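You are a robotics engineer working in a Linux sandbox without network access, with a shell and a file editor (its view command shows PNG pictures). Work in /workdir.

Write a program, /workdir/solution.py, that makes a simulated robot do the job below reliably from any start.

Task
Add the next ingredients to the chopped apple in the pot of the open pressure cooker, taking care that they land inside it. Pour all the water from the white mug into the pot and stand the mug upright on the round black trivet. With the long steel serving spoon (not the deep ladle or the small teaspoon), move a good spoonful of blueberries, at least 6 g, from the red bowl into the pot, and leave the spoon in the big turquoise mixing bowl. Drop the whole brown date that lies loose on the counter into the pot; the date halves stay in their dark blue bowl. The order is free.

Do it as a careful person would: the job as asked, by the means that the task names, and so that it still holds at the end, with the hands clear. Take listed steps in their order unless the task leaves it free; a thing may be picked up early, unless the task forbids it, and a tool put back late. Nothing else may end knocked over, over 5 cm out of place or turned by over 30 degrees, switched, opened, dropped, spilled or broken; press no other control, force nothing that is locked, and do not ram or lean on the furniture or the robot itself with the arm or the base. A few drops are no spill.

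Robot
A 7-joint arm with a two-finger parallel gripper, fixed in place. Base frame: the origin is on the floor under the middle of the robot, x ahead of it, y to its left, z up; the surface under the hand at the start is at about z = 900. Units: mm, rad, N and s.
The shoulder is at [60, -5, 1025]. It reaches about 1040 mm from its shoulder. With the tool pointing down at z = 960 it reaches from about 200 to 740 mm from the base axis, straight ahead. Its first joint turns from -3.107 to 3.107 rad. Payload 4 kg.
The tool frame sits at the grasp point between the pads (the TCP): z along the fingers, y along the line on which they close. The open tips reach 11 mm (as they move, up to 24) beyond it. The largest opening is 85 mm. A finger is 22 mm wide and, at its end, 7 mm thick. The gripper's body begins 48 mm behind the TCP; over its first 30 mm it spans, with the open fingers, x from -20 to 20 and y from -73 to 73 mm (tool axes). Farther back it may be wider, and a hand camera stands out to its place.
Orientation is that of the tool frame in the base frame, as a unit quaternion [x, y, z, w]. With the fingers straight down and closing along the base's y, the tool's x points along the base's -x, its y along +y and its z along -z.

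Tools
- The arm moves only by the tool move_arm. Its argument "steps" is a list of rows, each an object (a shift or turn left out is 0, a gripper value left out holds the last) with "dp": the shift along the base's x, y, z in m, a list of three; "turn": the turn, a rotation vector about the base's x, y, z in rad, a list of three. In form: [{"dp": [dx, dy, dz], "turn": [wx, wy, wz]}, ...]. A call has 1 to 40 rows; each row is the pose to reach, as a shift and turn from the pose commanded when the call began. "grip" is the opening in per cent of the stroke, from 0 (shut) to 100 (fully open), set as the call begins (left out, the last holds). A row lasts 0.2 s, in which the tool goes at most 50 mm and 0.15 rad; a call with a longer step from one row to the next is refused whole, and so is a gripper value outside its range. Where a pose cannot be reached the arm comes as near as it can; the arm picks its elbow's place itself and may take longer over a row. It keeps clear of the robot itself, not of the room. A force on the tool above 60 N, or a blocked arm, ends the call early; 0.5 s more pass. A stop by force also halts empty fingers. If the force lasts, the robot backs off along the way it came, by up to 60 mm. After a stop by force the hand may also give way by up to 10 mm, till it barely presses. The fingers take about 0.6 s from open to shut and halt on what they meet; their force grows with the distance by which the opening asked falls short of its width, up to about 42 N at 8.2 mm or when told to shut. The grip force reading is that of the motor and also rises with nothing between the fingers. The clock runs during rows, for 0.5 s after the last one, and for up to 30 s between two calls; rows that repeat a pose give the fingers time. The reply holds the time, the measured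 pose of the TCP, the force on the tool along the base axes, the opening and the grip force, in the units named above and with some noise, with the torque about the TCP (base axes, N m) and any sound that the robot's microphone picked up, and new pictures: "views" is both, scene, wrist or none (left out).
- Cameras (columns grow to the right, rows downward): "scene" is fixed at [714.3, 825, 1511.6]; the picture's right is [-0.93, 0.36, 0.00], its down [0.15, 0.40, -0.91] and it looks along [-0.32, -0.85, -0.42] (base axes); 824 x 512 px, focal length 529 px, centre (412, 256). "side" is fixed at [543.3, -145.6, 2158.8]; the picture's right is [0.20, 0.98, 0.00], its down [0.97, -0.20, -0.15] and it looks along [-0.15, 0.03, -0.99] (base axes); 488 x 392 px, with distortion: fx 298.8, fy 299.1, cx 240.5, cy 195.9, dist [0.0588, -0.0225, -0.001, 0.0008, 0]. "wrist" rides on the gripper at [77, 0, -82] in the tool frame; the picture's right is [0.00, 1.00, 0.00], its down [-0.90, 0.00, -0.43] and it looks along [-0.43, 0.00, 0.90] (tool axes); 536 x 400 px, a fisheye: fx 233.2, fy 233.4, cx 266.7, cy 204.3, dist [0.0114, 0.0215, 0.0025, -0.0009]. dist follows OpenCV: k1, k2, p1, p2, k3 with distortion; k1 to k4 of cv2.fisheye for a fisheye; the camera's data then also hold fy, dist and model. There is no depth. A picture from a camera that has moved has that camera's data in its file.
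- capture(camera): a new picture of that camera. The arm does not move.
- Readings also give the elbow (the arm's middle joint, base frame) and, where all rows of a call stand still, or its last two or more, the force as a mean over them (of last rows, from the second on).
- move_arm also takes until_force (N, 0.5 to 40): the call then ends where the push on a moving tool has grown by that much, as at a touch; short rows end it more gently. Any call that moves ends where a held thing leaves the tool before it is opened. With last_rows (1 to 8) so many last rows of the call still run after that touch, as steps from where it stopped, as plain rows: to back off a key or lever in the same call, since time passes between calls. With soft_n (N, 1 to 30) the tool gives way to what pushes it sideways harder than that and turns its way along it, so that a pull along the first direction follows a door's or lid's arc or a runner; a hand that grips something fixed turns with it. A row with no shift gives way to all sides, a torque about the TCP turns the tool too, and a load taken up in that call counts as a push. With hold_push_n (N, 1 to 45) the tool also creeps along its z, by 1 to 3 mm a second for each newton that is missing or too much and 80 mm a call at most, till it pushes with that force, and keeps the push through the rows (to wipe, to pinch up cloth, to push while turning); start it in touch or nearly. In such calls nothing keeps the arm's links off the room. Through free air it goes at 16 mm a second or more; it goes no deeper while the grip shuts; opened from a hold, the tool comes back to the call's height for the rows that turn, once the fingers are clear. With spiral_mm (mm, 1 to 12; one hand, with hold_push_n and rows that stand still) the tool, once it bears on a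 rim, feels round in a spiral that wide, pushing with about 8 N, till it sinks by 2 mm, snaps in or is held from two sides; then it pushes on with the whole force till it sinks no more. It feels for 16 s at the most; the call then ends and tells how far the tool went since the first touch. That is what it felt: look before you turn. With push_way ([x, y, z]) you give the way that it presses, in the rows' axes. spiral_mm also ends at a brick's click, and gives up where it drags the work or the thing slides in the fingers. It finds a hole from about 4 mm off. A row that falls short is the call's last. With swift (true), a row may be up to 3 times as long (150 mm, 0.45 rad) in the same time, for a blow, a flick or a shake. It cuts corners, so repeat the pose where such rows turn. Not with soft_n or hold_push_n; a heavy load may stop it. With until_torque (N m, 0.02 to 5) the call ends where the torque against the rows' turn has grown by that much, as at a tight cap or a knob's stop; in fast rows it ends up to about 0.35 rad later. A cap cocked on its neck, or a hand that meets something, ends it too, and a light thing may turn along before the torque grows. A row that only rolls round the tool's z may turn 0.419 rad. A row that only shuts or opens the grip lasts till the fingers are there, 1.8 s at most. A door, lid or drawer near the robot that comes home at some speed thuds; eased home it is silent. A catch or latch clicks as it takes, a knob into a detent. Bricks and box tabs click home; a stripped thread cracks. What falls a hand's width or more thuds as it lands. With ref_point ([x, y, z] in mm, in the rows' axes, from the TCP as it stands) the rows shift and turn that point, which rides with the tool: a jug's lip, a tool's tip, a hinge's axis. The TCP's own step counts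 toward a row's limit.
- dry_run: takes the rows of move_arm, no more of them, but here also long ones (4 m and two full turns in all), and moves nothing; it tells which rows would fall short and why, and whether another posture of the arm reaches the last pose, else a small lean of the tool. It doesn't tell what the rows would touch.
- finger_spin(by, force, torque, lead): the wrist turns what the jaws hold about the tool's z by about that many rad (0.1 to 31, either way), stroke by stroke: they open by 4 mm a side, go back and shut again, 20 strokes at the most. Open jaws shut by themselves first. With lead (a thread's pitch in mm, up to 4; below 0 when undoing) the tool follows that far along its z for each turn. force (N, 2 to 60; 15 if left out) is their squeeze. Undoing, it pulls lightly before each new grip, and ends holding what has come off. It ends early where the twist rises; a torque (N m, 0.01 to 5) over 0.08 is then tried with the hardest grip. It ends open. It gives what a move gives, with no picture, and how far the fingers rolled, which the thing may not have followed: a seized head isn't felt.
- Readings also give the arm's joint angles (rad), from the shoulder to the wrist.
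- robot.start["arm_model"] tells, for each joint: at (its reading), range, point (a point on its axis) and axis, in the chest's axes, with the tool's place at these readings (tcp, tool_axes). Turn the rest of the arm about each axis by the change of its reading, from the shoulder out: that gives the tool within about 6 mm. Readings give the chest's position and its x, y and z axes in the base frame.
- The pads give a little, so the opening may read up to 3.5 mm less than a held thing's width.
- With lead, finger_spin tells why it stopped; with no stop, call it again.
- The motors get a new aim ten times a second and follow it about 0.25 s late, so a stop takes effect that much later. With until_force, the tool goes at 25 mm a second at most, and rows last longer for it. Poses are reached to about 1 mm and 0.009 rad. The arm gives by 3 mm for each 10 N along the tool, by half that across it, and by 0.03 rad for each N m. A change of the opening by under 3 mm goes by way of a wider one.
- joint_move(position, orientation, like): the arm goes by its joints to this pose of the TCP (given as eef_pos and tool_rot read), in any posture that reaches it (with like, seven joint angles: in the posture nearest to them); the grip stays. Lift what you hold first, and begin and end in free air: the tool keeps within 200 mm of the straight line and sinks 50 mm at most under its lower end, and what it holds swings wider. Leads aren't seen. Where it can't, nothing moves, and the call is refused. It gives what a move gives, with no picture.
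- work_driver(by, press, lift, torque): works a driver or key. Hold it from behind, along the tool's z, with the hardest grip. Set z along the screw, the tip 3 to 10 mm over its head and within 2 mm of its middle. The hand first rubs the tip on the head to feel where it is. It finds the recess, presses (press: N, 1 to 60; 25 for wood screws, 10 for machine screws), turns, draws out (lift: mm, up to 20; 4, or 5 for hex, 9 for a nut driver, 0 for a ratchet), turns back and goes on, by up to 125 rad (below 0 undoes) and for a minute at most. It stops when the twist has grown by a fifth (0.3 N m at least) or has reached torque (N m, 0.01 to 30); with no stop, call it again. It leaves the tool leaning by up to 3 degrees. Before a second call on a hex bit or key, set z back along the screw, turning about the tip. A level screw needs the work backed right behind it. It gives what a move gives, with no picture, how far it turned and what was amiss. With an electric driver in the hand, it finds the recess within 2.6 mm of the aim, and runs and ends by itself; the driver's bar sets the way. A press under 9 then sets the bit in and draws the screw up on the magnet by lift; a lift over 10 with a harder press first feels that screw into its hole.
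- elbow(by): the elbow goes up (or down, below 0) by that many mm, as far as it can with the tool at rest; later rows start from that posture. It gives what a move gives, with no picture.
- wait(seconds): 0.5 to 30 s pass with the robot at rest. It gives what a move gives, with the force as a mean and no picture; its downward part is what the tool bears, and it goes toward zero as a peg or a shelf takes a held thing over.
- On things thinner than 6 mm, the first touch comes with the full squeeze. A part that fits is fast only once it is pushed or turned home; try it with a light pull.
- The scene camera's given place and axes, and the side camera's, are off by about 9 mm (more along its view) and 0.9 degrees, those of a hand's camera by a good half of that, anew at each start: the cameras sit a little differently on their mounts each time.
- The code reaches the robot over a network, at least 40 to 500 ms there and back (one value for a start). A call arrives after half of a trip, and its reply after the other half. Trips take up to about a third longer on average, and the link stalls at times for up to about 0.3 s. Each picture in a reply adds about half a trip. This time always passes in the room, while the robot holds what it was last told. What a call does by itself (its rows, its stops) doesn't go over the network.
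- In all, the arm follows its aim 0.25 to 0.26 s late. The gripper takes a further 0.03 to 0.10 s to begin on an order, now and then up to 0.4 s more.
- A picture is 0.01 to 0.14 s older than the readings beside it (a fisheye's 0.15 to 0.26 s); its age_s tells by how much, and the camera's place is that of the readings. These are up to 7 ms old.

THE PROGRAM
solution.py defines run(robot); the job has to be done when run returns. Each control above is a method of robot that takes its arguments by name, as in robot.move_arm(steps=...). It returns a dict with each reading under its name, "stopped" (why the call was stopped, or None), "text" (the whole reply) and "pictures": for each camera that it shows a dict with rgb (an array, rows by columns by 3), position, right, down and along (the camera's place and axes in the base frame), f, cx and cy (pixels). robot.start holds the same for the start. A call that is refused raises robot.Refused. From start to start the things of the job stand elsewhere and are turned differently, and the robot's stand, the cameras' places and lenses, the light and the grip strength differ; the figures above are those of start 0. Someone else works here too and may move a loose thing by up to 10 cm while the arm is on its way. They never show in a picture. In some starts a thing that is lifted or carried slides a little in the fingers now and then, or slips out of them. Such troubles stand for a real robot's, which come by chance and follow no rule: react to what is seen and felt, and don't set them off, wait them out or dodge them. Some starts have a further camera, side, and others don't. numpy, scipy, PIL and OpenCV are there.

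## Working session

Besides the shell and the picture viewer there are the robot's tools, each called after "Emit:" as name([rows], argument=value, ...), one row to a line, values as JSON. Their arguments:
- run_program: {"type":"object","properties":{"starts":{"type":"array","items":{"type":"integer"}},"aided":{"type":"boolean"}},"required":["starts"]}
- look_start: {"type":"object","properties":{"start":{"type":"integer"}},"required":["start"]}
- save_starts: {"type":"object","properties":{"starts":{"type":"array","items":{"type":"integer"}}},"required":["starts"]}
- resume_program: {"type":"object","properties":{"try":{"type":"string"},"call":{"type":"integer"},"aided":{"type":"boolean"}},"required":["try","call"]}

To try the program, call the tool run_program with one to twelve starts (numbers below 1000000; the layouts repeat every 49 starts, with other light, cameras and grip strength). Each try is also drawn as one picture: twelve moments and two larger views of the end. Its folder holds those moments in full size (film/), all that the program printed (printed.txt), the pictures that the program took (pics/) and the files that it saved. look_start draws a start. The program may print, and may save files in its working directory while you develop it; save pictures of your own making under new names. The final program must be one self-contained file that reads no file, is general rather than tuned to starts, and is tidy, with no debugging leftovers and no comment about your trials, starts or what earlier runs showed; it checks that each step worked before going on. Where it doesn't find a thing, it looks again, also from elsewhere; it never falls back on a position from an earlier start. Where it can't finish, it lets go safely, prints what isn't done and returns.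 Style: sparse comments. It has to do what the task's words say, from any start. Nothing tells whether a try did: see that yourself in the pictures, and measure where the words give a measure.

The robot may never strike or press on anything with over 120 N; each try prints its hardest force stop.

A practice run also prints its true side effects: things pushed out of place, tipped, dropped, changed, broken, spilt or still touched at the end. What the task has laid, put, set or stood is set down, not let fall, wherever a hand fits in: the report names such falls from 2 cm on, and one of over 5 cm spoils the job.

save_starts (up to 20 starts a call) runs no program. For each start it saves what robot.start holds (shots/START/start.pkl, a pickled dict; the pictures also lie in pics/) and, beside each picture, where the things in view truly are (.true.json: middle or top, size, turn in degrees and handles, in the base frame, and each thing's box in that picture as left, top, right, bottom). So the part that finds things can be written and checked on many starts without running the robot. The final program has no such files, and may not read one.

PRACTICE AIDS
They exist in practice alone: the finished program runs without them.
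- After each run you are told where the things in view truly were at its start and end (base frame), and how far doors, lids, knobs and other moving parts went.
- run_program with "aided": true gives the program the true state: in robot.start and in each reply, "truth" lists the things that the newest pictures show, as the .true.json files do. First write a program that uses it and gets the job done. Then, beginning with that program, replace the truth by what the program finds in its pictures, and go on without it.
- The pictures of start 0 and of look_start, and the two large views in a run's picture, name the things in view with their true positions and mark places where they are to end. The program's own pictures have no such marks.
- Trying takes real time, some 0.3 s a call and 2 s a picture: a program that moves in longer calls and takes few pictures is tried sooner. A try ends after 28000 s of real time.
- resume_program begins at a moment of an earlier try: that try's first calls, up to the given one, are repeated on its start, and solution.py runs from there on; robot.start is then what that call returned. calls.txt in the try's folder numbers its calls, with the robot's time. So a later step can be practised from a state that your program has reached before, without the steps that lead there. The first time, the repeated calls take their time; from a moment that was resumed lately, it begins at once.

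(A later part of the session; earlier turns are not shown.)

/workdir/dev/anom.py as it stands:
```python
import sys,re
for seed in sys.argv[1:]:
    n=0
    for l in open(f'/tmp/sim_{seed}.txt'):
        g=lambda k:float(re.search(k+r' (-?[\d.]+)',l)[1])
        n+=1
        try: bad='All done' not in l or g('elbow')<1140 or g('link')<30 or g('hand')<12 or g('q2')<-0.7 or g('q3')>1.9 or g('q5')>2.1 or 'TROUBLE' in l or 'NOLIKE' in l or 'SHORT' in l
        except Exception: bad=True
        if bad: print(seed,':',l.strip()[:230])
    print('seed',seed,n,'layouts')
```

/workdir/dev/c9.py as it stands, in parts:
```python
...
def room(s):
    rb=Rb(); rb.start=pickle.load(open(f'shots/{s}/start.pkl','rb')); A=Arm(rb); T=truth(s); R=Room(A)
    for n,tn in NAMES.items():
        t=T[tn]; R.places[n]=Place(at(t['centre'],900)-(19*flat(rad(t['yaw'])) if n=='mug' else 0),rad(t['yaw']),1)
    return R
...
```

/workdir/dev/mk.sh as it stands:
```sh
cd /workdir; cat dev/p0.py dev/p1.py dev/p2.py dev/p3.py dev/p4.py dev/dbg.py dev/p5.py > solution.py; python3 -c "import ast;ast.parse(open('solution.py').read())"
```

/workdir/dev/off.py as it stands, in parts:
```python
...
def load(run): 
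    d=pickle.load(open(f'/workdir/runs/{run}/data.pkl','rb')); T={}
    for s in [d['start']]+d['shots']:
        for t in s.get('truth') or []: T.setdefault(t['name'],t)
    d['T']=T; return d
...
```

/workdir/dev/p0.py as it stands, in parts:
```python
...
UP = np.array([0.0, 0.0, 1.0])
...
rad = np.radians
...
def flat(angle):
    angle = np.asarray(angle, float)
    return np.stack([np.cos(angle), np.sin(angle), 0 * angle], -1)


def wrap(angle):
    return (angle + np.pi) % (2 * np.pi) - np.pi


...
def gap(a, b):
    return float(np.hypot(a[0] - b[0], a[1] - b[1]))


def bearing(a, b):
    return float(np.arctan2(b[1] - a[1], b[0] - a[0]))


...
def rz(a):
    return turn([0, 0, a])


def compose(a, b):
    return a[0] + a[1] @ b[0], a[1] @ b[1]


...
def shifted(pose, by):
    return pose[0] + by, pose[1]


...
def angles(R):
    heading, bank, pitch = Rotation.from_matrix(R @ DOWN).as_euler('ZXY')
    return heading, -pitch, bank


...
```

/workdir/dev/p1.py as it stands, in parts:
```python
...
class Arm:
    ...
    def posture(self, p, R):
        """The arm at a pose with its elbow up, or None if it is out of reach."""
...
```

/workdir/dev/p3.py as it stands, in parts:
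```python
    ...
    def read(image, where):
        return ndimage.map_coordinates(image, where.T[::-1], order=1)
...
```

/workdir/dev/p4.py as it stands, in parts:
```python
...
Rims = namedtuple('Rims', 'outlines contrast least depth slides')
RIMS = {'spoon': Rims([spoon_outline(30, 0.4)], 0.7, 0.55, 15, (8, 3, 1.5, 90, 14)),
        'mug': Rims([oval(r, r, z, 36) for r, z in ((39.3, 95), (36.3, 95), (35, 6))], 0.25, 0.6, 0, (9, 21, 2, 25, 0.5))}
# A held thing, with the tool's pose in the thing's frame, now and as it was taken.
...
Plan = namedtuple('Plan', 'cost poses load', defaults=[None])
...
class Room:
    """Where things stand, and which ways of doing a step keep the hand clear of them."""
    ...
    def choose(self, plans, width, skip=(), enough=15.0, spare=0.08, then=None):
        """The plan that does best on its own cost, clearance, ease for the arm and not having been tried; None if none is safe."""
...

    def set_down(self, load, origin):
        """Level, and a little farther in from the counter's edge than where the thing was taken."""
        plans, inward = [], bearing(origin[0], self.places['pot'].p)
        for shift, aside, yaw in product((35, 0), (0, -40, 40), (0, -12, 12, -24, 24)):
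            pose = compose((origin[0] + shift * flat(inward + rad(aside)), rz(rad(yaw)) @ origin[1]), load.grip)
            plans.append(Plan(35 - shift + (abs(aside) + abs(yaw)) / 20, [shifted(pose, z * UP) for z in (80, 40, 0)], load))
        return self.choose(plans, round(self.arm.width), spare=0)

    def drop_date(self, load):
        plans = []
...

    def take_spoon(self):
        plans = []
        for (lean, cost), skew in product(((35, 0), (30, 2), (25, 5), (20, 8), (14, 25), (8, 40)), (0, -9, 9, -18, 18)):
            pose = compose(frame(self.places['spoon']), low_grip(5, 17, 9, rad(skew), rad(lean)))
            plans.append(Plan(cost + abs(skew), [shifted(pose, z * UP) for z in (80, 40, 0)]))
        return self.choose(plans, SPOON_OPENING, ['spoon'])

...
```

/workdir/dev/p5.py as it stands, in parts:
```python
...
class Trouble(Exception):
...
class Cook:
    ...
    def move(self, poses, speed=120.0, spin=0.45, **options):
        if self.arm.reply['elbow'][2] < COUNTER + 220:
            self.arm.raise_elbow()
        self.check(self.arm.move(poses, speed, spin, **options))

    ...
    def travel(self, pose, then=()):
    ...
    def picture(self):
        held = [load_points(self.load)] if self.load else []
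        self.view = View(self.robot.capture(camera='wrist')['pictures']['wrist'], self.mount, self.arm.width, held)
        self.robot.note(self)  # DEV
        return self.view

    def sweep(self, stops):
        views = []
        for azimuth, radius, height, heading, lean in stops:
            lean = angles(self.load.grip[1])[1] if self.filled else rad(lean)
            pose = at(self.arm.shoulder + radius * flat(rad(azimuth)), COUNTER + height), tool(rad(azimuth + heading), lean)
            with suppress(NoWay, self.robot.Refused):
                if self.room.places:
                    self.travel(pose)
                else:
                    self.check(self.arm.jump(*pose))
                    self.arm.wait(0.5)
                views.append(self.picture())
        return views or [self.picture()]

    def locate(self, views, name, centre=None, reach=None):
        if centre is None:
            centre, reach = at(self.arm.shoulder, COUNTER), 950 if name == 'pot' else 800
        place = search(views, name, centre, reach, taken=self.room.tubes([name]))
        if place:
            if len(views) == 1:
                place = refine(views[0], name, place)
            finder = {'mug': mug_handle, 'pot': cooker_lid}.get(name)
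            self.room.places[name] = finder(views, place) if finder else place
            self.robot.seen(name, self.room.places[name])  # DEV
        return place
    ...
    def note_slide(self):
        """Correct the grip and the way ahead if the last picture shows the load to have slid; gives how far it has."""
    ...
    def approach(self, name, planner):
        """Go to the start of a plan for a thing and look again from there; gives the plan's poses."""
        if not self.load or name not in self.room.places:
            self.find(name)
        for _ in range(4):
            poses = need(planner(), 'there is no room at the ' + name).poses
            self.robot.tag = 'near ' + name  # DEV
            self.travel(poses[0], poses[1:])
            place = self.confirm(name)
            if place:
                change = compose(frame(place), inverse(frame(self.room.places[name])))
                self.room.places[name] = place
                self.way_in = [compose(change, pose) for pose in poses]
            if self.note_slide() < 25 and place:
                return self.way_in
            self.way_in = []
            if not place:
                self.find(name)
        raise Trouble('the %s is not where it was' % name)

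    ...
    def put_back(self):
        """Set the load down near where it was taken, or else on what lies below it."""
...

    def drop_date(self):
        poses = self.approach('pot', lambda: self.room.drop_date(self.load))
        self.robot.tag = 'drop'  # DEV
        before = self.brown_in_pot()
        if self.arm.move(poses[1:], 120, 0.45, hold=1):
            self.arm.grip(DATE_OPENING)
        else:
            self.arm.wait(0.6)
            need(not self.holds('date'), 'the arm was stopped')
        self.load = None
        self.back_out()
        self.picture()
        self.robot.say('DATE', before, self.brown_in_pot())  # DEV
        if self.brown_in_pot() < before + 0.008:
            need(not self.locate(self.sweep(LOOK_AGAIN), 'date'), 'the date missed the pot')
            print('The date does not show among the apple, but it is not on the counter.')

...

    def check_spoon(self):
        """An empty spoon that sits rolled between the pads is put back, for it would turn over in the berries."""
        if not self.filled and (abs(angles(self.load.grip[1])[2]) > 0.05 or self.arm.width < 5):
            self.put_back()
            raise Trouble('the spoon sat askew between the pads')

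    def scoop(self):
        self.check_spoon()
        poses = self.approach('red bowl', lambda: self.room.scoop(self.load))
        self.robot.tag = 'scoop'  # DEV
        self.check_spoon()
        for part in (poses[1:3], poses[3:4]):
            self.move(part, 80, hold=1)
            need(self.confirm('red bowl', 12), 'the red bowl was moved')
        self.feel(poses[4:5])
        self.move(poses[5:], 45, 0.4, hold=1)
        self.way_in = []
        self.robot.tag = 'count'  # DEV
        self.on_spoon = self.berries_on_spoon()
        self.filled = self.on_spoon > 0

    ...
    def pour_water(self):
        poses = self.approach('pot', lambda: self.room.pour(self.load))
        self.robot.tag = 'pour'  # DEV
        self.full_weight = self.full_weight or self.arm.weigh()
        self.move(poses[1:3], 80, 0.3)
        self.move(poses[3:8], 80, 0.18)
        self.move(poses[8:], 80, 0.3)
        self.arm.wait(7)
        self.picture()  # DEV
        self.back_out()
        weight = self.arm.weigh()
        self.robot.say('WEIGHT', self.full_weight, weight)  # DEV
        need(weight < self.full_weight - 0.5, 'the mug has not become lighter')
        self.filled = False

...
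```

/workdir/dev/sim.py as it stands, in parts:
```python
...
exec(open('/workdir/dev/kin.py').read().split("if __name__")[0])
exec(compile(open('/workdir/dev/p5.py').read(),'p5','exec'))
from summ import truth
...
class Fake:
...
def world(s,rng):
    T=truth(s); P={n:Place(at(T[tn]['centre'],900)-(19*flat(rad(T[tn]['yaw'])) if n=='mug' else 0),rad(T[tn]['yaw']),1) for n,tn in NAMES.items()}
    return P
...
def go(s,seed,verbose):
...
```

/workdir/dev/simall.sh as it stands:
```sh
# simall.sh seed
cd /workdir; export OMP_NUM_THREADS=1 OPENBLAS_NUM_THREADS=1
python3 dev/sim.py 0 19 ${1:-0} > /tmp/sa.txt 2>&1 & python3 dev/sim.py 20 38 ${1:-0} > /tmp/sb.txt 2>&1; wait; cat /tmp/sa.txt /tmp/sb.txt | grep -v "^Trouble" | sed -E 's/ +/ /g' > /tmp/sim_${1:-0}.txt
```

```bash
cd /workdir; python3 - <<'E'
p='dev/p4.py'; s=open(p).read()
s=s.replace("0.7, 0.55, 15, (8, 3, 1.5, 90, 14))","0.7, 0.58, 15, (8, 3, 1.5, 90, 14))").replace("(9, 21, 2, 25, 0.5)","(9, 45, 2, 25, 0.5)")
s=s.replace("plans.append(Plan(cost + abs(skew), [shifted(pose, z * UP) for z in (80, 40, 0)]))","plans.append(Plan(cost + 5 * abs(skew), [shifted(pose, z * UP) for z in (80, 40, 0)]))")
s=s.replace('''    def take_spoon(self):
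''','''    def take_spoon(self):
        """A skewed grip is the last resort: it turns the spoon, which then rolls on its bowl."""
''')
old=s[s.index("    def set_down("):s.index("    def drop_date(")]
new='''    def set_down(self, load, origin):
        """Level, at or near the place where the thing was taken."""
        plans, inward = [], bearing(origin[0], self.places['pot'].p)
        for shift, aside, yaw in product((0, 35), (0, -40, 40), (0, -12, 12, -24, 24)):
            pose = compose((origin[0] + shift * flat(inward + rad(aside)), rz(rad(yaw)) @ origin[1]), load.grip)
            plans.append(Plan((shift + abs(aside) + abs(yaw)) / 10, [shifted(pose, z * UP) for z in (80, 10)], load))
        return self.choose(plans, round(self.arm.width), spare=0)

'''
s=s.replace(old,new)
open(p,'w').write(s)
p='dev/p5.py'; s=open(p).read()
s=s.replace('''            self.travel(poses[0], poses[1:])
        if self.load:
''','''            if gap(self.arm.p, poses[0][0]) > 60:
                self.travel(poses[0], poses[1:])
            self.move(poses[1:], 60)
        if self.load:
''')
old=s[s.index("    def check_spoon("):s.index("    def scoop(")]
s=s.replace(old,'')
s=s.replace('''        self.check_spoon()
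        poses = self.approach('red bowl\'''','''        poses = self.approach('red bowl\'''')
s=s.replace("        self.check_spoon()\n","        self.check_grip()\n")
s=s.replace('''            self.picture()
            self.note_slide()

    def let_go''','''            self.picture()
            self.note_slide()
            self.check_grip(10)

    def check_grip(self, sag=20):
        """Put back a mug that has sunk between the pads, or an empty spoon that sits rolled and would turn over."""
        name, (p, R), first = self.load
        rolled = name == 'spoon' and not self.filled and (abs(angles(R)[2]) > 0.05 or self.arm.width < 5)
        if rolled or name == 'mug' and p[2] - first[0][2] > sag:
            self.put_back()
            raise Trouble('the %s sat badly between the pads' % name)

    def let_go''')
s=s.replace('''        self.robot.tag = 'pour'  # DEV
''','''        self.robot.tag = 'pour'  # DEV
        self.check_grip()
''')
open(p,'w').write(s)
E
cat > dev/s5.py <<'E'
import sys; sys.argv=sys.argv[:1]
exec(open('/workdir/dev/sim.py').read().split("def go(")[0])
for s in range(39):
    rb=Fake(pickle.load(open(f'/workdir/shots/{s}/start.pkl','rb'))); room=Room(Arm(rb)); room.places=world(s,None); room.places.pop('date')
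    pl=room.take_spoon()
    if not pl: print(s,None); continue
    h,l,b=angles(pl.poses[-1][1]); sk=np.degrees(wrap(h-room.places['spoon'].yaw))
    if abs(sk)>1 or l<rad(19): print(s,'skew %.0f lean %.0f cost %.0f'%(sk,np.degrees(l),pl.cost),room.arm.posture(*pl.poses[-1]).q.round(2))
E
python3 dev/s5.py; sed -n '/def put_back/,/# the steps/p' dev/p5.py
```

```text
18 skew -0 lean 14 cost 31 [-1.01  0.34  0.    1.88 -0.06  1.15  2.96]
23 skew 0 lean 14 cost 31 [-0.65 -0.08  0.    2.41  0.28  0.66 -0.97]
27 skew -9 lean 30 cost 51 [-1.08  0.79  0.    1.19 -0.12  1.67  2.91]
    def put_back(self):
        """Set the load down near where it was taken, or else on what lies below it."""
        with suppress(Trouble, self.robot.Refused):
            self.back_out()
            poses = need(self.room.set_down(self.load, self.origin), 'there is no room').poses
            if gap(self.arm.p, poses[0][0]) > 60:
                self.travel(poses[0], poses[1:])
            self.move(poses[1:], 60)
        if self.load:
            self.feel([(at(self.arm.p, COUNTER + self.load.first[0][2] - 3), self.arm.R)], 3)
            p, R = compose(self.arm.pose, inverse(self.load.grip))
            self.room.places[self.load.name] = Place(at(p, COUNTER), bearing([0, 0], R[:, 0]), 0)
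            self.let_go()

    # the steps
```

```bash
cd /workdir; sh dev/mk.sh; sh dev/simall.sh 0 >/dev/null 2>&1; python3 dev/anom.py 0 | tail -8
```

```text
0 : 29 All done t298 n116 elbow 1113 pour link 99 hand 16 near pot q2 -0.4 q3 1.9 q5 1.8 q6 0.4 q7 2.5 q1 1.5 w0 r*2 e*1
seed 0 39 layouts
```

Emit:
run_program(starts=[17,21,23,24,25,26,27,28], aided=true)

```text
start 17: the program ran to its end; ended at 355 s after 150 calls; force stops 0; side effects: none; picture: runs/024_start17/film.png
truly, at the start (base frame, mm): mug middle [414.0, -472.0, 947.0], turned 22.0 degrees; inner pot middle [782.0, -150.0, 1056.0], turned -57.0 degrees; trivet middle [390.0, -30.0, 909.0], turned -90.0 degrees; serving spoon middle [255.0, -418.0, 911.0], turned 70.0 degrees; blueberry bowl middle [480.0, 190.0, 928.0], turned -90.0 degrees; mixing bowl middle [280.0, 140.0, 943.0], turned -90.0 degrees; date middle [358.0, -214.0, 910.0], turned 101.0 degrees; spatula middle [567.0, -35.0, 927.0], turned 64.0 degrees; date bowl middle [643.0, 92.0, 919.0], turned -90.0 degrees; date half middle [653.0, 107.0, 912.0], turned 26.0 degrees; date half middle [653.0, 73.0, 912.0], turned 0.0 degrees; apple piece middle [715.0, -126.0, 1047.0], turned -58.0 degrees; apple piece middle [752.0, -95.0, 1050.0], turned -147.0 degrees; pressure key middle [659.0, -186.0, 1053.0], slid to -0.0 (shut 0.0, open 2.0); steam key middle [659.0, -186.0, 1032.0], slid to -0.0 (shut 0.0, open 2.0); apple piece middle [777.0, -81.0, 1048.0], turned -123.0 degrees
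truly, at the end (base frame, mm): mug middle [402.0, -14.0, 965.0], turned 54.0 degrees; inner pot middle [782.0, -150.0, 1056.0], turned -57.0 degrees; trivet middle [390.0, -30.0, 909.0], turned -90.0 degrees; serving spoon middle [229.0, 187.0, 971.0], turned -42.0 degrees; blueberry bowl middle [480.0, 190.0, 928.0], turned -90.0 degrees; mixing bowl middle [280.0, 140.0, 943.0], turned -90.0 degrees; date middle [814.0, -164.0, 1054.0], turned -100.0 degrees; spatula middle [567.0, -35.0, 927.0], turned 64.0 degrees; pressure key middle [659.0, -186.0, 1053.0], slid to -0.0 (shut 0.0, open 2.0); steam key middle [659.0, -186.0, 1032.0], slid to -0.0 (shut 0.0, open 2.0); stop key middle [659.0, -186.0, 1004.0], slid to -0.0 (shut 0.0, open 2.0); apple piece middle [715.0, -126.0, 1047.0], turned -58.0 degrees; minutes dial middle [669.0, -225.0, 976.0], turned to 0.0 degrees (shut 0.0, open 270.0); date bowl middle [643.0, 92.0, 919.0], turned -90.0 degrees; date half middle [653.0, 73.0, 912.0], turned 0.0 degrees; simmer key middle [701.0, -249.0, 1053.0], slid to -0.0 (shut 0.0, open 2.0)
truly, parts that move: pressure key slides from 0 (shut) to 2 (open) mm: -0 at the start, -0 to -0 on the way, -0 at the end; steam key slides from 0 (shut) to 2 (open) mm: -0 at the start, -0 to -0 on the way, -0 at the end; stop key slides from 0 (shut) to 2 (open) mm: -0 at the start, -0 to -0 on the way, -0 at the end; simmer key slides from 0 (shut) to 2 (open) mm: -0 at the start, -0 to -0 on the way, -0 at the end; warm key slides from 0 (shut) to 2 (open) mm: -0 at the start, -0 to -0 on the way, -0 at the end; minutes dial turns from 0 (shut) to 270 (open) degrees: 0 at the start, 0 to 0 on the way, 0 at the end; start key slides from 0 (shut) to 2 (open) mm: -0 at the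 start, -0 to -0 on the way, -0 at the end; dial turns from 0 (shut) to 355 (open) degrees: 0 at the start, 0 to 0 on the way, 0 at the end
All done.

start 21: the program ran to its end; ended at 389 s after 160 calls; force stops 0; side effects: none; picture: runs/024_start21/film.png
truly, at the start (base frame, mm): mug middle [411.0, -612.0, 947.0], turned -83.0 degrees; inner pot middle [782.0, -200.0, 1056.0], turned -57.0 degrees; trivet middle [390.0, -80.0, 909.0], turned -90.0 degrees; serving spoon middle [270.0, -368.0, 911.0], turned 90.0 degrees; blueberry bowl middle [503.0, 235.0, 928.0], turned 90.0 degrees; mixing bowl middle [280.0, 90.0, 943.0], turned -90.0 degrees; date middle [404.0, -298.0, 910.0], turned -39.0 degrees; spatula middle [567.0, -85.0, 927.0], turned 64.0 degrees; date bowl middle [643.0, 42.0, 919.0], turned -90.0 degrees; date half middle [653.0, 57.0, 912.0], turned 26.0 degrees; date half middle [653.0, 23.0, 912.0], turned 0.0 degrees; apple piece middle [715.0, -176.0, 1047.0], turned -58.0 degrees; apple piece middle [752.0, -145.0, 1050.0], turned -147.0 degrees; apple piece middle [741.0, -155.0, 1031.0], turned -137.0 degrees; pressure key middle [659.0, -236.0, 1053.0], slid to -0.0 (shut 0.0, open 2.0); apple piece middle [777.0, -131.0, 1048.0], turned -123.0 degrees
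truly, at the end (base frame, mm): mug middle [398.0, -61.0, 965.0], turned 72.0 degrees; inner pot middle [782.0, -200.0, 1056.0], turned -57.0 degrees; trivet middle [390.0, -80.0, 909.0], turned -90.0 degrees; serving spoon middle [238.0, 145.0, 970.0], turned -53.0 degrees; blueberry bowl middle [503.0, 235.0, 928.0], turned 90.0 degrees; mixing bowl middle [280.0, 90.0, 943.0], turned -90.0 degrees; date middle [806.0, -204.0, 1056.0], turned -13.0 degrees; spatula middle [567.0, -85.0, 927.0], turned 64.0 degrees; pressure key middle [659.0, -236.0, 1053.0], slid to -0.0 (shut 0.0, open 2.0); steam key middle [659.0, -236.0, 1032.0], slid to -0.0 (shut 0.0, open 2.0); stop key middle [659.0, -236.0, 1004.0], slid to -0.0 (shut 0.0, open 2.0); apple piece middle [715.0, -176.0, 1047.0], turned -58.0 degrees; minutes dial middle [669.0, -275.0, 976.0], turned to 0.0 degrees (shut 0.0, open 270.0); date bowl middle [643.0, 42.0, 919.0], turned -90.0 degrees; date half middle [653.0, 23.0, 912.0], turned 0.0 degrees; simmer key middle [701.0, -299.0, 1053.0], slid to -0.0 (shut 0.0, open 2.0)
truly, parts that move: pressure key slides from 0 (shut) to 2 (open) mm: -0 at the start, -0 to -0 on the way, -0 at the end; steam key slides from 0 (shut) to 2 (open) mm: -0 at the start, -0 to -0 on the way, -0 at the end; stop key slides from 0 (shut) to 2 (open) mm: -0 at the start, -0 to -0 on the way, -0 at the end; simmer key slides from 0 (shut) to 2 (open) mm: -0 at the start, -0 to -0 on the way, -0 at the end; warm key slides from 0 (shut) to 2 (open) mm: -0 at the start, -0 to -0 on the way, -0 at the end; minutes dial turns from 0 (shut) to 270 (open) degrees: 0 at the start, 0 to 0 on the way, 0 at the end; start key slides from 0 (shut) to 2 (open) mm: -0 at the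 start, -0 to -0 on the way, -0 at the end; dial turns from 0 (shut) to 355 (open) degrees: 0 at the start, 0 to 0 on the way, 0 at the end
All done.

start 23: the program ran to its end; ended at 1375 s after 737 calls; force stops 0; side effects: mug tipped; spilled 169 ml or g; something was spilt; picture: runs/024_start23/film.png
truly, at the start (base frame, mm): mug middle [367.0, -552.0, 947.0], turned -36.0 degrees; inner pot middle [782.0, -150.0, 1056.0], turned -57.0 degrees; trivet middle [390.0, -30.0, 909.0], turned -90.0 degrees; serving spoon middle [226.0, -190.0, 911.0], turned -81.0 degrees; blueberry bowl middle [480.0, 190.0, 928.0], turned -90.0 degrees; mixing bowl middle [280.0, 140.0, 943.0], turned -90.0 degrees; date middle [460.0, -265.0, 910.0], turned 108.0 degrees; spatula middle [567.0, -35.0, 927.0], turned 64.0 degrees; date bowl middle [643.0, 92.0, 919.0], turned -90.0 degrees; date half middle [653.0, 107.0, 912.0], turned 26.0 degrees; date half middle [653.0, 73.0, 912.0], turned 0.0 degrees; apple piece middle [715.0, -126.0, 1047.0], turned -58.0 degrees; apple piece middle [752.0, -95.0, 1050.0], turned -147.0 degrees; apple piece middle [741.0, -105.0, 1031.0], turned -137.0 degrees; apple piece middle [777.0, -81.0, 1048.0], turned -123.0 degrees; apple piece middle [722.0, -144.0, 1025.0], turned -108.0 degrees
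truly, at the end (base frame, mm): mug middle [303.0, -632.0, 931.0], turned -61.0 degrees; inner pot middle [782.0, -150.0, 1056.0], turned -57.0 degrees; trivet middle [390.0, -30.0, 909.0], turned -90.0 degrees; serving spoon middle [229.0, 186.0, 971.0], turned -43.0 degrees; blueberry bowl middle [480.0, 190.0, 928.0], turned -90.0 degrees; mixing bowl middle [280.0, 140.0, 943.0], turned -90.0 degrees; date middle [814.0, -159.0, 1055.0], turned -38.0 degrees; oats dish middle [595.0, 550.0, 923.0], turned -90.0 degrees; apple middle [550.0, 640.0, 933.0], turned -40.0 degrees; apple middle [525.0, 735.0, 933.0], turned 10.0 degrees; apple middle [630.0, 710.0, 933.0], turned -90.0 degrees; vanilla bowl middle [766.0, 463.0, 919.0], turned -40.0 degrees
truly, parts that move: pressure key slides from 0 (shut) to 2 (open) mm: -0 at the start, -0 to -0 on the way, -0 at the end; steam key slides from 0 (shut) to 2 (open) mm: -0 at the start, -0 to -0 on the way, -0 at the end; stop key slides from 0 (shut) to 2 (open) mm: -0 at the start, -0 to -0 on the way, -0 at the end; simmer key slides from 0 (shut) to 2 (open) mm: -0 at the start, -0 to -0 on the way, -0 at the end; minutes dial turns from 0 (shut) to 270 (open) degrees: 0 at the start, 0 to 0 on the way, 0 at the end; warm key slides from 0 (shut) to 2 (open) mm: -0 at the start, -0 to -0 on the way, -0 at the end; start key slides from 0 (shut) to 2 (open) mm: -0 at the start, -0 to -0 on the way, -0 at the end; dial turns from 0 (shut) to 355 (open) degrees: 0 at the start, 0 to 0 on the way, 0 at the end
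Trouble: the mug slipped out
Trouble: the mug is not where it was
Trouble: the mug is not where it was
Trouble: the mug is not where it was
Trouble: the mug is not where it was
Trouble: the mug is not where it was
Trouble: the mug is not where it was
Trouble: the mug is not where it was
Trouble: the mug is not where it was
Trouble: there is no room at the mug
Trouble: there is no room at the mug
Trouble: the mug is not where it was
Not done: pour the water into the pot; stand the mug on the trivet

start 24: the program ran to its end; ended at 351 s after 152 calls; force stops 0; side effects: none; picture: runs/024_start24/film.png
truly, at the start (base frame, mm): mug middle [349.0, -497.0, 947.0], turned 26.0 degrees; inner pot middle [782.0, -150.0, 1056.0], turned -57.0 degrees; trivet middle [390.0, -30.0, 909.0], turned -90.0 degrees; serving spoon middle [251.0, -287.0, 911.0], turned -82.0 degrees; blueberry bowl middle [480.0, 190.0, 928.0], turned -90.0 degrees; mixing bowl middle [280.0, 140.0, 943.0], turned -90.0 degrees; date middle [386.0, -332.0, 910.0], turned 14.0 degrees; spatula middle [567.0, -35.0, 927.0], turned 64.0 degrees; date bowl middle [643.0, 92.0, 919.0], turned -90.0 degrees; date half middle [653.0, 73.0, 912.0], turned 0.0 degrees; date half middle [653.0, 107.0, 912.0], turned 26.0 degrees; apple piece middle [715.0, -126.0, 1047.0], turned -58.0 degrees; apple piece middle [752.0, -95.0, 1050.0], turned -147.0 degrees; apple piece middle [741.0, -105.0, 1031.0], turned -137.0 degrees; pressure key middle [659.0, -186.0, 1053.0], slid to -0.0 (shut 0.0, open 2.0); steam key middle [659.0, -186.0, 1032.0], slid to -0.0 (shut 0.0, open 2.0)
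truly, at the end (base frame, mm): mug middle [401.0, -12.0, 965.0], turned 55.0 degrees; inner pot middle [782.0, -150.0, 1056.0], turned -57.0 degrees; trivet middle [390.0, -30.0, 909.0], turned -90.0 degrees; serving spoon middle [229.0, 187.0, 971.0], turned -42.0 degrees; blueberry bowl middle [480.0, 190.0, 928.0], turned -90.0 degrees; mixing bowl middle [280.0, 140.0, 943.0], turned -90.0 degrees; date middle [797.0, -138.0, 1057.0], turned -68.0 degrees; spatula middle [567.0, -35.0, 927.0], turned 64.0 degrees; pressure key middle [659.0, -186.0, 1053.0], slid to -0.0 (shut 0.0, open 2.0); steam key middle [659.0, -186.0, 1032.0], slid to -0.0 (shut 0.0, open 2.0); stop key middle [659.0, -186.0, 1004.0], slid to -0.0 (shut 0.0, open 2.0); apple piece middle [715.0, -126.0, 1047.0], turned -58.0 degrees; minutes dial middle [669.0, -225.0, 976.0], turned to 0.0 degrees (shut 0.0, open 270.0); apple piece middle [722.0, -144.0, 1025.0], turned -108.0 degrees; apple piece middle [717.0, -178.0, 1039.0], turned 75.0 degrees; date bowl middle [643.0, 92.0, 919.0], turned -90.0 degrees
truly, parts that move: pressure key slides from 0 (shut) to 2 (open) mm: -0 at the start, -0 to -0 on the way, -0 at the end; steam key slides from 0 (shut) to 2 (open) mm: -0 at the start, -0 to -0 on the way, -0 at the end; stop key slides from 0 (shut) to 2 (open) mm: -0 at the start, -0 to -0 on the way, -0 at the end; simmer key slides from 0 (shut) to 2 (open) mm: -0 at the start, -0 to -0 on the way, -0 at the end; warm key slides from 0 (shut) to 2 (open) mm: -0 at the start, -0 to -0 on the way, -0 at the end; minutes dial turns from 0 (shut) to 270 (open) degrees: 0 at the start, 0 to 0 on the way, 0 at the end; start key slides from 0 (shut) to 2 (open) mm: -0 at the start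, -0 to -0 on the way, -0 at the end; dial turns from 0 (shut) to 355 (open) degrees: 0 at the start, 0 to 0 on the way, 0 at the end
All done.

start 25: the program ran to its end; ended at 352 s after 161 calls; force stops 0; side effects: none; picture: runs/024_start25/film.png
truly, at the start (base frame, mm): mug middle [388.0, -470.0, 947.0], turned 165.0 degrees; inner pot middle [782.0, -100.0, 1056.0], turned -57.0 degrees; trivet middle [390.0, 20.0, 909.0], turned -90.0 degrees; serving spoon middle [252.0, -288.0, 911.0], turned 94.0 degrees; blueberry bowl middle [499.0, 335.0, 928.0], turned -3.0 degrees; mixing bowl middle [280.0, 190.0, 943.0], turned -90.0 degrees; date middle [342.0, -164.0, 910.0], turned 110.0 degrees; spatula middle [567.0, 15.0, 927.0], turned 64.0 degrees; pressure key middle [659.0, -136.0, 1053.0], slid to -0.0 (shut 0.0, open 2.0); steam key middle [659.0, -136.0, 1032.0], slid to -0.0 (shut 0.0, open 2.0); stop key middle [659.0, -136.0, 1004.0], slid to -0.0 (shut 0.0, open 2.0); apple piece middle [715.0, -76.0, 1047.0], turned -58.0 degrees; minutes dial middle [669.0, -175.0, 976.0], turned to 0.0 degrees (shut 0.0, open 270.0); apple piece middle [717.0, -128.0, 1040.0], turned 76.0 degrees; apple piece middle [722.0, -94.0, 1025.0], turned -108.0 degrees; warm key middle [701.0, -199.0, 1032.0], slid to -0.0 (shut 0.0, open 2.0)
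truly, at the end (base frame, mm): mug middle [407.0, 29.0, 965.0], turned 12.0 degrees; inner pot middle [782.0, -100.0, 1056.0], turned -57.0 degrees; trivet middle [390.0, 20.0, 909.0], turned -90.0 degrees; serving spoon middle [215.0, 212.0, 971.0], turned -19.0 degrees; blueberry bowl middle [499.0, 335.0, 928.0], turned -3.0 degrees; mixing bowl middle [280.0, 190.0, 943.0], turned -90.0 degrees; date middle [817.0, -102.0, 1059.0], turned 9.0 degrees; spatula middle [567.0, 15.0, 927.0], turned 64.0 degrees; pressure key middle [659.0, -136.0, 1053.0], slid to -0.0 (shut 0.0, open 2.0); steam key middle [659.0, -136.0, 1032.0], slid to -0.0 (shut 0.0, open 2.0); stop key middle [659.0, -136.0, 1004.0], slid to -0.0 (shut 0.0, open 2.0); minutes dial middle [669.0, -175.0, 976.0], turned to 0.0 degrees (shut 0.0, open 270.0); apple piece middle [715.0, -76.0, 1047.0], turned -58.0 degrees; apple piece middle [722.0, -94.0, 1025.0], turned -107.0 degrees; apple piece middle [717.0, -128.0, 1039.0], turned 75.0 degrees; date bowl middle [643.0, 142.0, 919.0], turned -90.0 degrees
truly, parts that move: pressure key slides from 0 (shut) to 2 (open) mm: -0 at the start, -0 to -0 on the way, -0 at the end; steam key slides from 0 (shut) to 2 (open) mm: -0 at the start, -0 to -0 on the way, -0 at the end; stop key slides from 0 (shut) to 2 (open) mm: -0 at the start, -0 to -0 on the way, -0 at the end; minutes dial turns from 0 (shut) to 270 (open) degrees: 0 at the start, 0 to 0 on the way, 0 at the end; warm key slides from 0 (shut) to 2 (open) mm: -0 at the start, -0 to -0 on the way, -0 at the end; simmer key slides from 0 (shut) to 2 (open) mm: -0 at the start, -0 to -0 on the way, -0 at the end; dial turns from 0 (shut) to 355 (open) degrees: 0 at the start, 0 to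 0 on the way, 0 at the end; start key slides from 0 (shut) to 2 (open) mm: -0 at the start, -0 to -0 on the way, -0 at the end
All done.

start 26: the program ran to its end; ended at 862 s after 476 calls; force stops 0; side effects: none; picture: runs/024_start26/film.png
truly, at the start (base frame, mm): mug middle [408.0, -540.0, 947.0], turned 28.0 degrees; inner pot middle [782.0, -150.0, 1056.0], turned -57.0 degrees; trivet middle [390.0, -30.0, 909.0], turned -90.0 degrees; serving spoon middle [270.0, -250.0, 911.0], turned -90.0 degrees; blueberry bowl middle [480.0, 190.0, 928.0], turned -90.0 degrees; mixing bowl middle [280.0, 140.0, 943.0], turned -90.0 degrees; date middle [403.0, -359.0, 910.0], turned 137.0 degrees; spatula middle [567.0, -35.0, 927.0], turned 64.0 degrees; date bowl middle [643.0, 92.0, 919.0], turned -90.0 degrees; date half middle [653.0, 73.0, 912.0], turned 0.0 degrees; date half middle [653.0, 107.0, 912.0], turned 26.0 degrees; apple piece middle [715.0, -126.0, 1047.0], turned -58.0 degrees; apple piece middle [752.0, -95.0, 1050.0], turned -147.0 degrees; pressure key middle [659.0, -186.0, 1053.0], slid to -0.0 (shut 0.0, open 2.0); steam key middle [659.0, -186.0, 1032.0], slid to -0.0 (shut 0.0, open 2.0); apple piece middle [777.0, -81.0, 1048.0], turned -123.0 degrees
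truly, at the end (base frame, mm): mug middle [401.0, -15.0, 965.0], turned 55.0 degrees; inner pot middle [782.0, -150.0, 1056.0], turned -57.0 degrees; trivet middle [390.0, -30.0, 909.0], turned -90.0 degrees; serving spoon middle [463.0, 101.0, 952.0], turned 78.0 degrees; blueberry bowl middle [480.0, 190.0, 928.0], turned -90.0 degrees; mixing bowl middle [280.0, 140.0, 943.0], turned -90.0 degrees; date middle [814.0, -159.0, 1055.0], turned -40.0 degrees
truly, parts that move: pressure key slides from 0 (shut) to 2 (open) mm: -0 at the start, -0 to -0 on the way, -0 at the end; steam key slides from 0 (shut) to 2 (open) mm: -0 at the start, -0 to -0 on the way, -0 at the end; stop key slides from 0 (shut) to 2 (open) mm: -0 at the start, -0 to -0 on the way, -0 at the end; simmer key slides from 0 (shut) to 2 (open) mm: -0 at the start, -0 to -0 on the way, -0 at the end; warm key slides from 0 (shut) to 2 (open) mm: -0 at the start, -0 to -0 on the way, -0 at the end; minutes dial turns from 0 (shut) to 270 (open) degrees: 0 at the start, 0 to 0 on the way, 0 at the end; start key slides from 0 (shut) to 2 (open) mm: -0 at the start, -0 to -0 on the way, -0 at the end; dial turns from 0 (shut) to 355 (open) degrees: 0 at the start, 0 to 0 on the way, 0 at the end
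Trouble: the spoon slipped out
Trouble: the spoon was not found
Trouble: the spoon was not found
Trouble: the spoon was not found
Trouble: the spoon was not found
Trouble: the spoon was not found
Trouble: the spoon was not found
Trouble: the spoon was not found
Trouble: there is no room at the spoon
Trouble: the spoon was not found
Trouble: the spoon was not found
Trouble: the spoon was not found
Not done: spoon blueberries into the pot; leave the spoon in the mixing bowl

start 27: the program ran to its end; ended at 386 s after 181 calls; force stops 0; side effects: none; picture: runs/024_start27/film.png
truly, at the start (base frame, mm): mug middle [422.0, -568.0, 947.0], turned 180.0 degrees; inner pot middle [782.0, -150.0, 1056.0], turned -57.0 degrees; trivet middle [390.0, -30.0, 909.0], turned -90.0 degrees; serving spoon middle [300.0, -364.0, 911.0], turned 113.0 degrees; blueberry bowl middle [480.0, 190.0, 928.0], turned -90.0 degrees; mixing bowl middle [280.0, 140.0, 943.0], turned -90.0 degrees; date middle [225.0, -33.0, 910.0], turned -41.0 degrees; pressure key middle [659.0, -186.0, 1053.0], slid to -0.0 (shut 0.0, open 2.0); steam key middle [659.0, -186.0, 1032.0], slid to -0.0 (shut 0.0, open 2.0); stop key middle [659.0, -186.0, 1004.0], slid to -0.0 (shut 0.0, open 2.0); spatula middle [567.0, -35.0, 927.0], turned 64.0 degrees; apple piece middle [715.0, -126.0, 1047.0], turned -58.0 degrees; apple piece middle [717.0, -178.0, 1040.0], turned 76.0 degrees; apple piece middle [722.0, -144.0, 1025.0], turned -108.0 degrees; apple piece middle [735.0, -176.0, 1057.0], turned 129.0 degrees; minutes dial middle [669.0, -225.0, 976.0], turned to 0.0 degrees (shut 0.0, open 270.0)
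truly, at the end (base frame, mm): mug middle [410.0, -24.0, 965.0], turned 10.0 degrees; inner pot middle [782.0, -150.0, 1056.0], turned -57.0 degrees; trivet middle [390.0, -30.0, 909.0], turned -90.0 degrees; serving spoon middle [213.0, 155.0, 970.0], turned -11.0 degrees; blueberry bowl middle [480.0, 190.0, 928.0], turned -90.0 degrees; mixing bowl middle [280.0, 140.0, 943.0], turned -90.0 degrees; date middle [814.0, -139.0, 1055.0], turned 53.0 degrees; spatula middle [567.0, -35.0, 927.0], turned 64.0 degrees; pressure key middle [659.0, -186.0, 1053.0], slid to -0.0 (shut 0.0, open 2.0); steam key middle [659.0, -186.0, 1032.0], slid to -0.0 (shut 0.0, open 2.0); stop key middle [659.0, -186.0, 1004.0], slid to -0.0 (shut 0.0, open 2.0); apple piece middle [715.0, -126.0, 1047.0], turned -58.0 degrees; minutes dial middle [669.0, -225.0, 976.0], turned to 0.0 degrees (shut 0.0, open 270.0); apple piece middle [722.0, -144.0, 1025.0], turned -108.0 degrees; apple piece middle [717.0, -178.0, 1039.0], turned 75.0 degrees; date bowl middle [643.0, 92.0, 919.0], turned -90.0 degrees
truly, parts that move: pressure key slides from 0 (shut) to 2 (open) mm: -0 at the start, -0 to -0 on the way, -0 at the end; steam key slides from 0 (shut) to 2 (open) mm: -0 at the start, -0 to -0 on the way, -0 at the end; stop key slides from 0 (shut) to 2 (open) mm: -0 at the start, -0 to -0 on the way, -0 at the end; minutes dial turns from 0 (shut) to 270 (open) degrees: 0 at the start, 0 to 0 on the way, 0 at the end; simmer key slides from 0 (shut) to 2 (open) mm: -0 at the start, -0 to -0 on the way, -0 at the end; warm key slides from 0 (shut) to 2 (open) mm: -0 at the start, -0 to -0 on the way, -0 at the end; start key slides from 0 (shut) to 2 (open) mm: -0 at the start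, -0 to -0 on the way, -0 at the end; dial turns from 0 (shut) to 355 (open) degrees: 0 at the start, 0 to 0 on the way, 0 at the end
All done.

start 28: the program ran to its end; ended at 339 s after 149 calls; force stops 0; side effects: none; picture: runs/024_start28/film.png
truly, at the start (base frame, mm): mug middle [406.0, -522.0, 947.0], turned 146.0 degrees; inner pot middle [782.0, -150.0, 1056.0], turned -57.0 degrees; trivet middle [390.0, -30.0, 909.0], turned -90.0 degrees; serving spoon middle [233.0, -187.0, 911.0], turned -93.0 degrees; blueberry bowl middle [544.0, 281.0, 928.0], turned 1.0 degrees; mixing bowl middle [280.0, 140.0, 943.0], turned -90.0 degrees; date middle [384.0, -236.0, 910.0], turned -71.0 degrees; pressure key middle [659.0, -186.0, 1053.0], slid to -0.0 (shut 0.0, open 2.0); steam key middle [659.0, -186.0, 1032.0], slid to -0.0 (shut 0.0, open 2.0); stop key middle [659.0, -186.0, 1004.0], slid to -0.0 (shut 0.0, open 2.0); spatula middle [567.0, -35.0, 927.0], turned 64.0 degrees; apple piece middle [715.0, -126.0, 1047.0], turned -58.0 degrees; apple piece middle [717.0, -178.0, 1040.0], turned 76.0 degrees; apple piece middle [722.0, -144.0, 1025.0], turned -108.0 degrees; apple piece middle [735.0, -176.0, 1057.0], turned 129.0 degrees; minutes dial middle [669.0, -225.0, 976.0], turned to 0.0 degrees (shut 0.0, open 270.0)
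truly, at the end (base frame, mm): mug middle [377.0, -35.0, 965.0], turned -151.0 degrees; inner pot middle [782.0, -150.0, 1056.0], turned -57.0 degrees; trivet middle [390.0, -30.0, 909.0], turned -90.0 degrees; serving spoon middle [228.0, 185.0, 971.0], turned -42.0 degrees; blueberry bowl middle [544.0, 281.0, 928.0], turned 1.0 degrees; mixing bowl middle [280.0, 140.0, 943.0], turned -90.0 degrees; date middle [817.0, -142.0, 1052.0], turned -103.0 degrees; spatula middle [567.0, -35.0, 927.0], turned 64.0 degrees; pressure key middle [659.0, -186.0, 1053.0], slid to -0.0 (shut 0.0, open 2.0); steam key middle [659.0, -186.0, 1032.0], slid to -0.0 (shut 0.0, open 2.0); stop key middle [659.0, -186.0, 1004.0], slid to -0.0 (shut 0.0, open 2.0); apple piece middle [715.0, -126.0, 1047.0], turned -58.0 degrees; minutes dial middle [669.0, -225.0, 976.0], turned to 0.0 degrees (shut 0.0, open 270.0); apple piece middle [722.0, -144.0, 1025.0], turned -108.0 degrees; apple piece middle [717.0, -178.0, 1039.0], turned 75.0 degrees; date bowl middle [643.0, 92.0, 919.0], turned -90.0 degrees
truly, parts that move: pressure key slides from 0 (shut) to 2 (open) mm: -0 at the start, -0 to -0 on the way, -0 at the end; steam key slides from 0 (shut) to 2 (open) mm: -0 at the start, -0 to -0 on the way, -0 at the end; stop key slides from 0 (shut) to 2 (open) mm: -0 at the start, -0 to -0 on the way, -0 at the end; minutes dial turns from 0 (shut) to 270 (open) degrees: 0 at the start, 0 to 0 on the way, 0 at the end; simmer key slides from 0 (shut) to 2 (open) mm: -0 at the start, -0 to -0 on the way, -0 at the end; warm key slides from 0 (shut) to 2 (open) mm: -0 at the start, -0 to -0 on the way, -0 at the end; start key slides from 0 (shut) to 2 (open) mm: -0 at the start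, -0 to -0 on the way, -0 at the end; dial turns from 0 (shut) to 355 (open) degrees: 0 at the start, 0 to 0 on the way, 0 at the end
All done.
```

```bash
cd /workdir; for r in 23 26; do n=$(grep -n "TROUBLE.*slipped" runs/024_start$r/log.txt | head -1 | cut -d: -f1); sed -n "$((n-14)),$((n+1))p" runs/024_start$r/log.txt | cut -c1-270; echo; done; grep -l "leant\|hardest press" runs/024*/log.txt; for r in runs/024*; do echo $r $(grep -h "COUNT\|WEIGHT" $r/log.txt | tr '\n' ' '); done
```

```text
  #113 join t220 p[307.7, -509.2, 1107.8] h-39 l45 b-0 F[0.5, 0.4, -0.8] M[-0.03, -0.04, -0.01] w85.3 f0.2 q[-1.4, 0.2, -0.0, 1.7, -0.8, 0.7, 1.1] 
  #114 join t222 p[295.4, -513.1, 1094.6] h-27 l55 b0 F[-0.5, -1.4, 0.3] M[-0.03, 0.02, 0.0] w85.3 f0.1 q[-1.5, 0.3, 0.0, 1.8, -1.2, 0.9, 1.8] 
  #115 move t224 p[296.5, -513.2, 1020.7] h-27 l55 b0 F[0.2, -0.3, -0.3] M[0.0, -0.04, -0.02] w85.3 f0.0 q[-1.6, 0.4, -0.0, 1.9, -1.4, 0.8, 2.1] 
SEEN near mug mug [ 351.6 -542.7  900. ] yaw 324 score 0.48 err [-0.1 -1.9] dyaw 0
  #117 move t227 p[312.1, -522.1, 977.2] h-27 l55 b-0 F[0.5, 0.8, 0.4] M[-0.05, 0.0, -0.02] w85.3 f0.0 q[-1.5, 0.5, -0.0, 1.9, -1.5, 0.8, 2.2] 
SEEN take mug mug [ 350.7 -543.8  900. ] yaw 324 score 0.49 err [-0.9 -3. ] dyaw 0
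  #119 move t230 p[350.3, -541.9, 971.8] h-27 l55 b-0 F[0.1, 0.3, -0.4] M[0.0, 0.02, 0.02] w85.3 f0.1 q[-1.5, 0.6, -0.0, 1.9, -1.5, 0.7, 2.2] 
SEEN take mug mug [ 351.1 -542.7  900. ] yaw 324 score 0.84 err [-0.5 -1.9] dyaw 0
  #121 move t231 p[350.5, -541.6, 972.1] h-27 l55 b-0 F[1.7, 0.4, 1.4] M[-0.01, -0.06, -0.08] w78.9 f38.7 q[-1.5, 0.6, -0.0, 1.9, -1.5, 0.7, 2.2] 
  #122 move t233 p[349.8, -542.3, 1012.2] h-27 l55 b0 F[0.4, 1.1, -4.3] M[0.01, 0.04, -0.01] w78.9 f38.8 q[-1.4, 0.5, -0.0, 1.8, -1.4, 0.7, 2.0] 
HELD take mug mug score 0.77 slide 1.2  | [-0.  1.  0.] dtilt -0 | [1. 1. 1.] dtilt -0
  dry every row is in reach
  #125 move t237 p[352.4, -540.5, 1148.2] h-27 l55 b-0 F[1.6, 0.1, 0.3] M[-0.02, 0.06, -0.05] w0.0 f31.2 q[-1.4, 0.3, 0.1, 1.6, -1.1, 0.9, 1.5] stopped in row 9: the held thing left the tool; the commanded pose is now the measured one
  #126 wait t238 p[351.2, -540.7, 1146.9] h-27 l55 b-0 F[0.3, 0.6, -0.2] M[0.01, 0.02, 0.0] w0.0 f31.8 q[-1.4, 0.3, 0.1, 1.6, -1.1, 0.9, 1.5] 
TROUBLE the mug slipped out
  #128 move t240 p[351.2, -540.7, 1146.9] h-27 l55 b-0 F[0.0, 0.3, 0.9] M[-0.01, -0.01, -0.01] w85.2 f0.1 q[-1.4, 0.3, 0.1, 1.6, -1.1, 0.9, 1.5] 

  #76 move t153 p[269.5, -250.4, 1039.2] h-90 l25 b-0 F[-0.1, 0.2, -0.9] M[0.05, -0.02, -0.02] w10.2 f38.9 q[-0.5, -0.1, 0.0, 2.1, 0.5, 1.0, -1.3] 
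  #77 join t156 p[369.0, -167.5, 1039.7] h-37 l25 b-0 F[-0.1, 0.7, -0.5] M[0.03, 0.02, -0.01] w10.2 f38.6 q[-0.4, -0.2, 0.0, 2.1, 0.2, 0.7, -0.3] 
  #78 join t161 p[434.0, -43.1, 1038.7] h16 l25 b0 F[0.1, -0.1, -1.2] M[-0.05, 0.04, 0.0] w10.2 f38.7 q[-0.3, -0.1, 0.0, 2.1, -0.3, 0.8, 0.8] 
  #79 join t163 p[448.6, 104.9, 1039.0] h69 l26 b-0 F[0.3, 0.7, -1.3] M[-0.01, 0.01, -0.01] w10.2 f38.5 q[-0.1, 0.1, -0.1, 1.8, -0.5, 1.1, 1.5] 
  #80 move t165 p[447.6, 105.6, 1019.4] h69 l25 b0 F[0.1, 0.2, -1.0] M[-0.06, -0.01, 0.01] w10.2 f38.6 q[-0.1, 0.1, -0.0, 1.9, -0.5, 1.0, 1.5] 
SEEN near red bowl red bowl [480.4 187.3 900. ] yaw 0 score 0.80 err [ 0.4 -2.7] dyaw 90
HELD near red bowl spoon score 0.78 slide 2.0  | [-1. -1. -0.] dtilt 4 | [-0.  1. -0.] dtilt 4
  #82 move t168 p[447.3, 101.1, 1020.9] h69 l-5 b-0 F[0.5, 0.4, 0.4] M[0.0, -0.01, 0.01] w10.2 f38.5 q[0.3, 0.3, -0.0, 1.6, 0.1, 1.3, 0.9] 
SEEN scoop red bowl [479.6 191.8 900. ] yaw 0 score 0.40 err [-0.4  1.8] dyaw 90
  #84 move t171 p[449.4, 105.0, 1053.9] h69 l-32 b0 F[0.7, -0.2, -1.5] M[0.01, 0.03, 0.01] w10.2 f38.9 q[0.5, 0.5, 0.0, 1.3, 0.3, 1.8, 0.7] 
SEEN scoop red bowl [479.6 188.9 900. ] yaw 0 score 0.65 err [-0.4 -1.1] dyaw 90
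  #86 move t173 p[448.2, 101.5, 1032.7] h69 l-32 b0 F[0.0, 0.0, 0.3] M[0.1, -0.01, 0.07] w10.2 f39.0 q[0.5, 0.5, 0.0, 1.3, 0.3, 1.7, 0.7] 
  #87 move t177 p[451.8, 110.2, 988.5] h69 l29 b-0 F[0.5, -0.1, -0.1] M[0.0, 0.01, -0.02] w0.0 f31.2 q[-0.2, 0.2, -0.2, 2.0, -0.6, 0.9, 1.6] stopped in row 17: the held thing left the tool; the commanded pose is now the measured one
  #88 wait t178 p[451.8, 110.0, 988.4] h69 l29 b-0 F[-0.2, 0.2, -0.2] M[-0.03, 0.02, -0.01] w0.0 f31.3 q[-0.2, 0.2, -0.2, 2.0, -0.6, 0.9, 1.6] 
TROUBLE the spoon slipped out
  #90 move t180 p[451.8, 110.0, 988.5] h69 l29 b-0 F[-0.1, 0.0, -0.3] M[0.03, 0.03, 0.01] w34.2 f0.1 q[-0.2, 0.2, -0.2, 2.0, -0.6, 0.9, 1.6] 

runs/024_start17 COUNT 19 COUNT 0 WEIGHT 4.75 2.94
runs/024_start21 COUNT 17 COUNT 0 WEIGHT 4.57 3.0
runs/024_start23 COUNT 17 COUNT 0
runs/024_start24 COUNT 23 COUNT 0 WEIGHT 4.47 3.03
runs/024_start25 COUNT 18 COUNT 0 WEIGHT 4.48 2.94
runs/024_start26 WEIGHT 4.71 3.0
runs/024_start27 COUNT 16 COUNT 0 WEIGHT 4.61 2.95
runs/024_start28 COUNT 22 COUNT 0 WEIGHT 4.62 2.85
```

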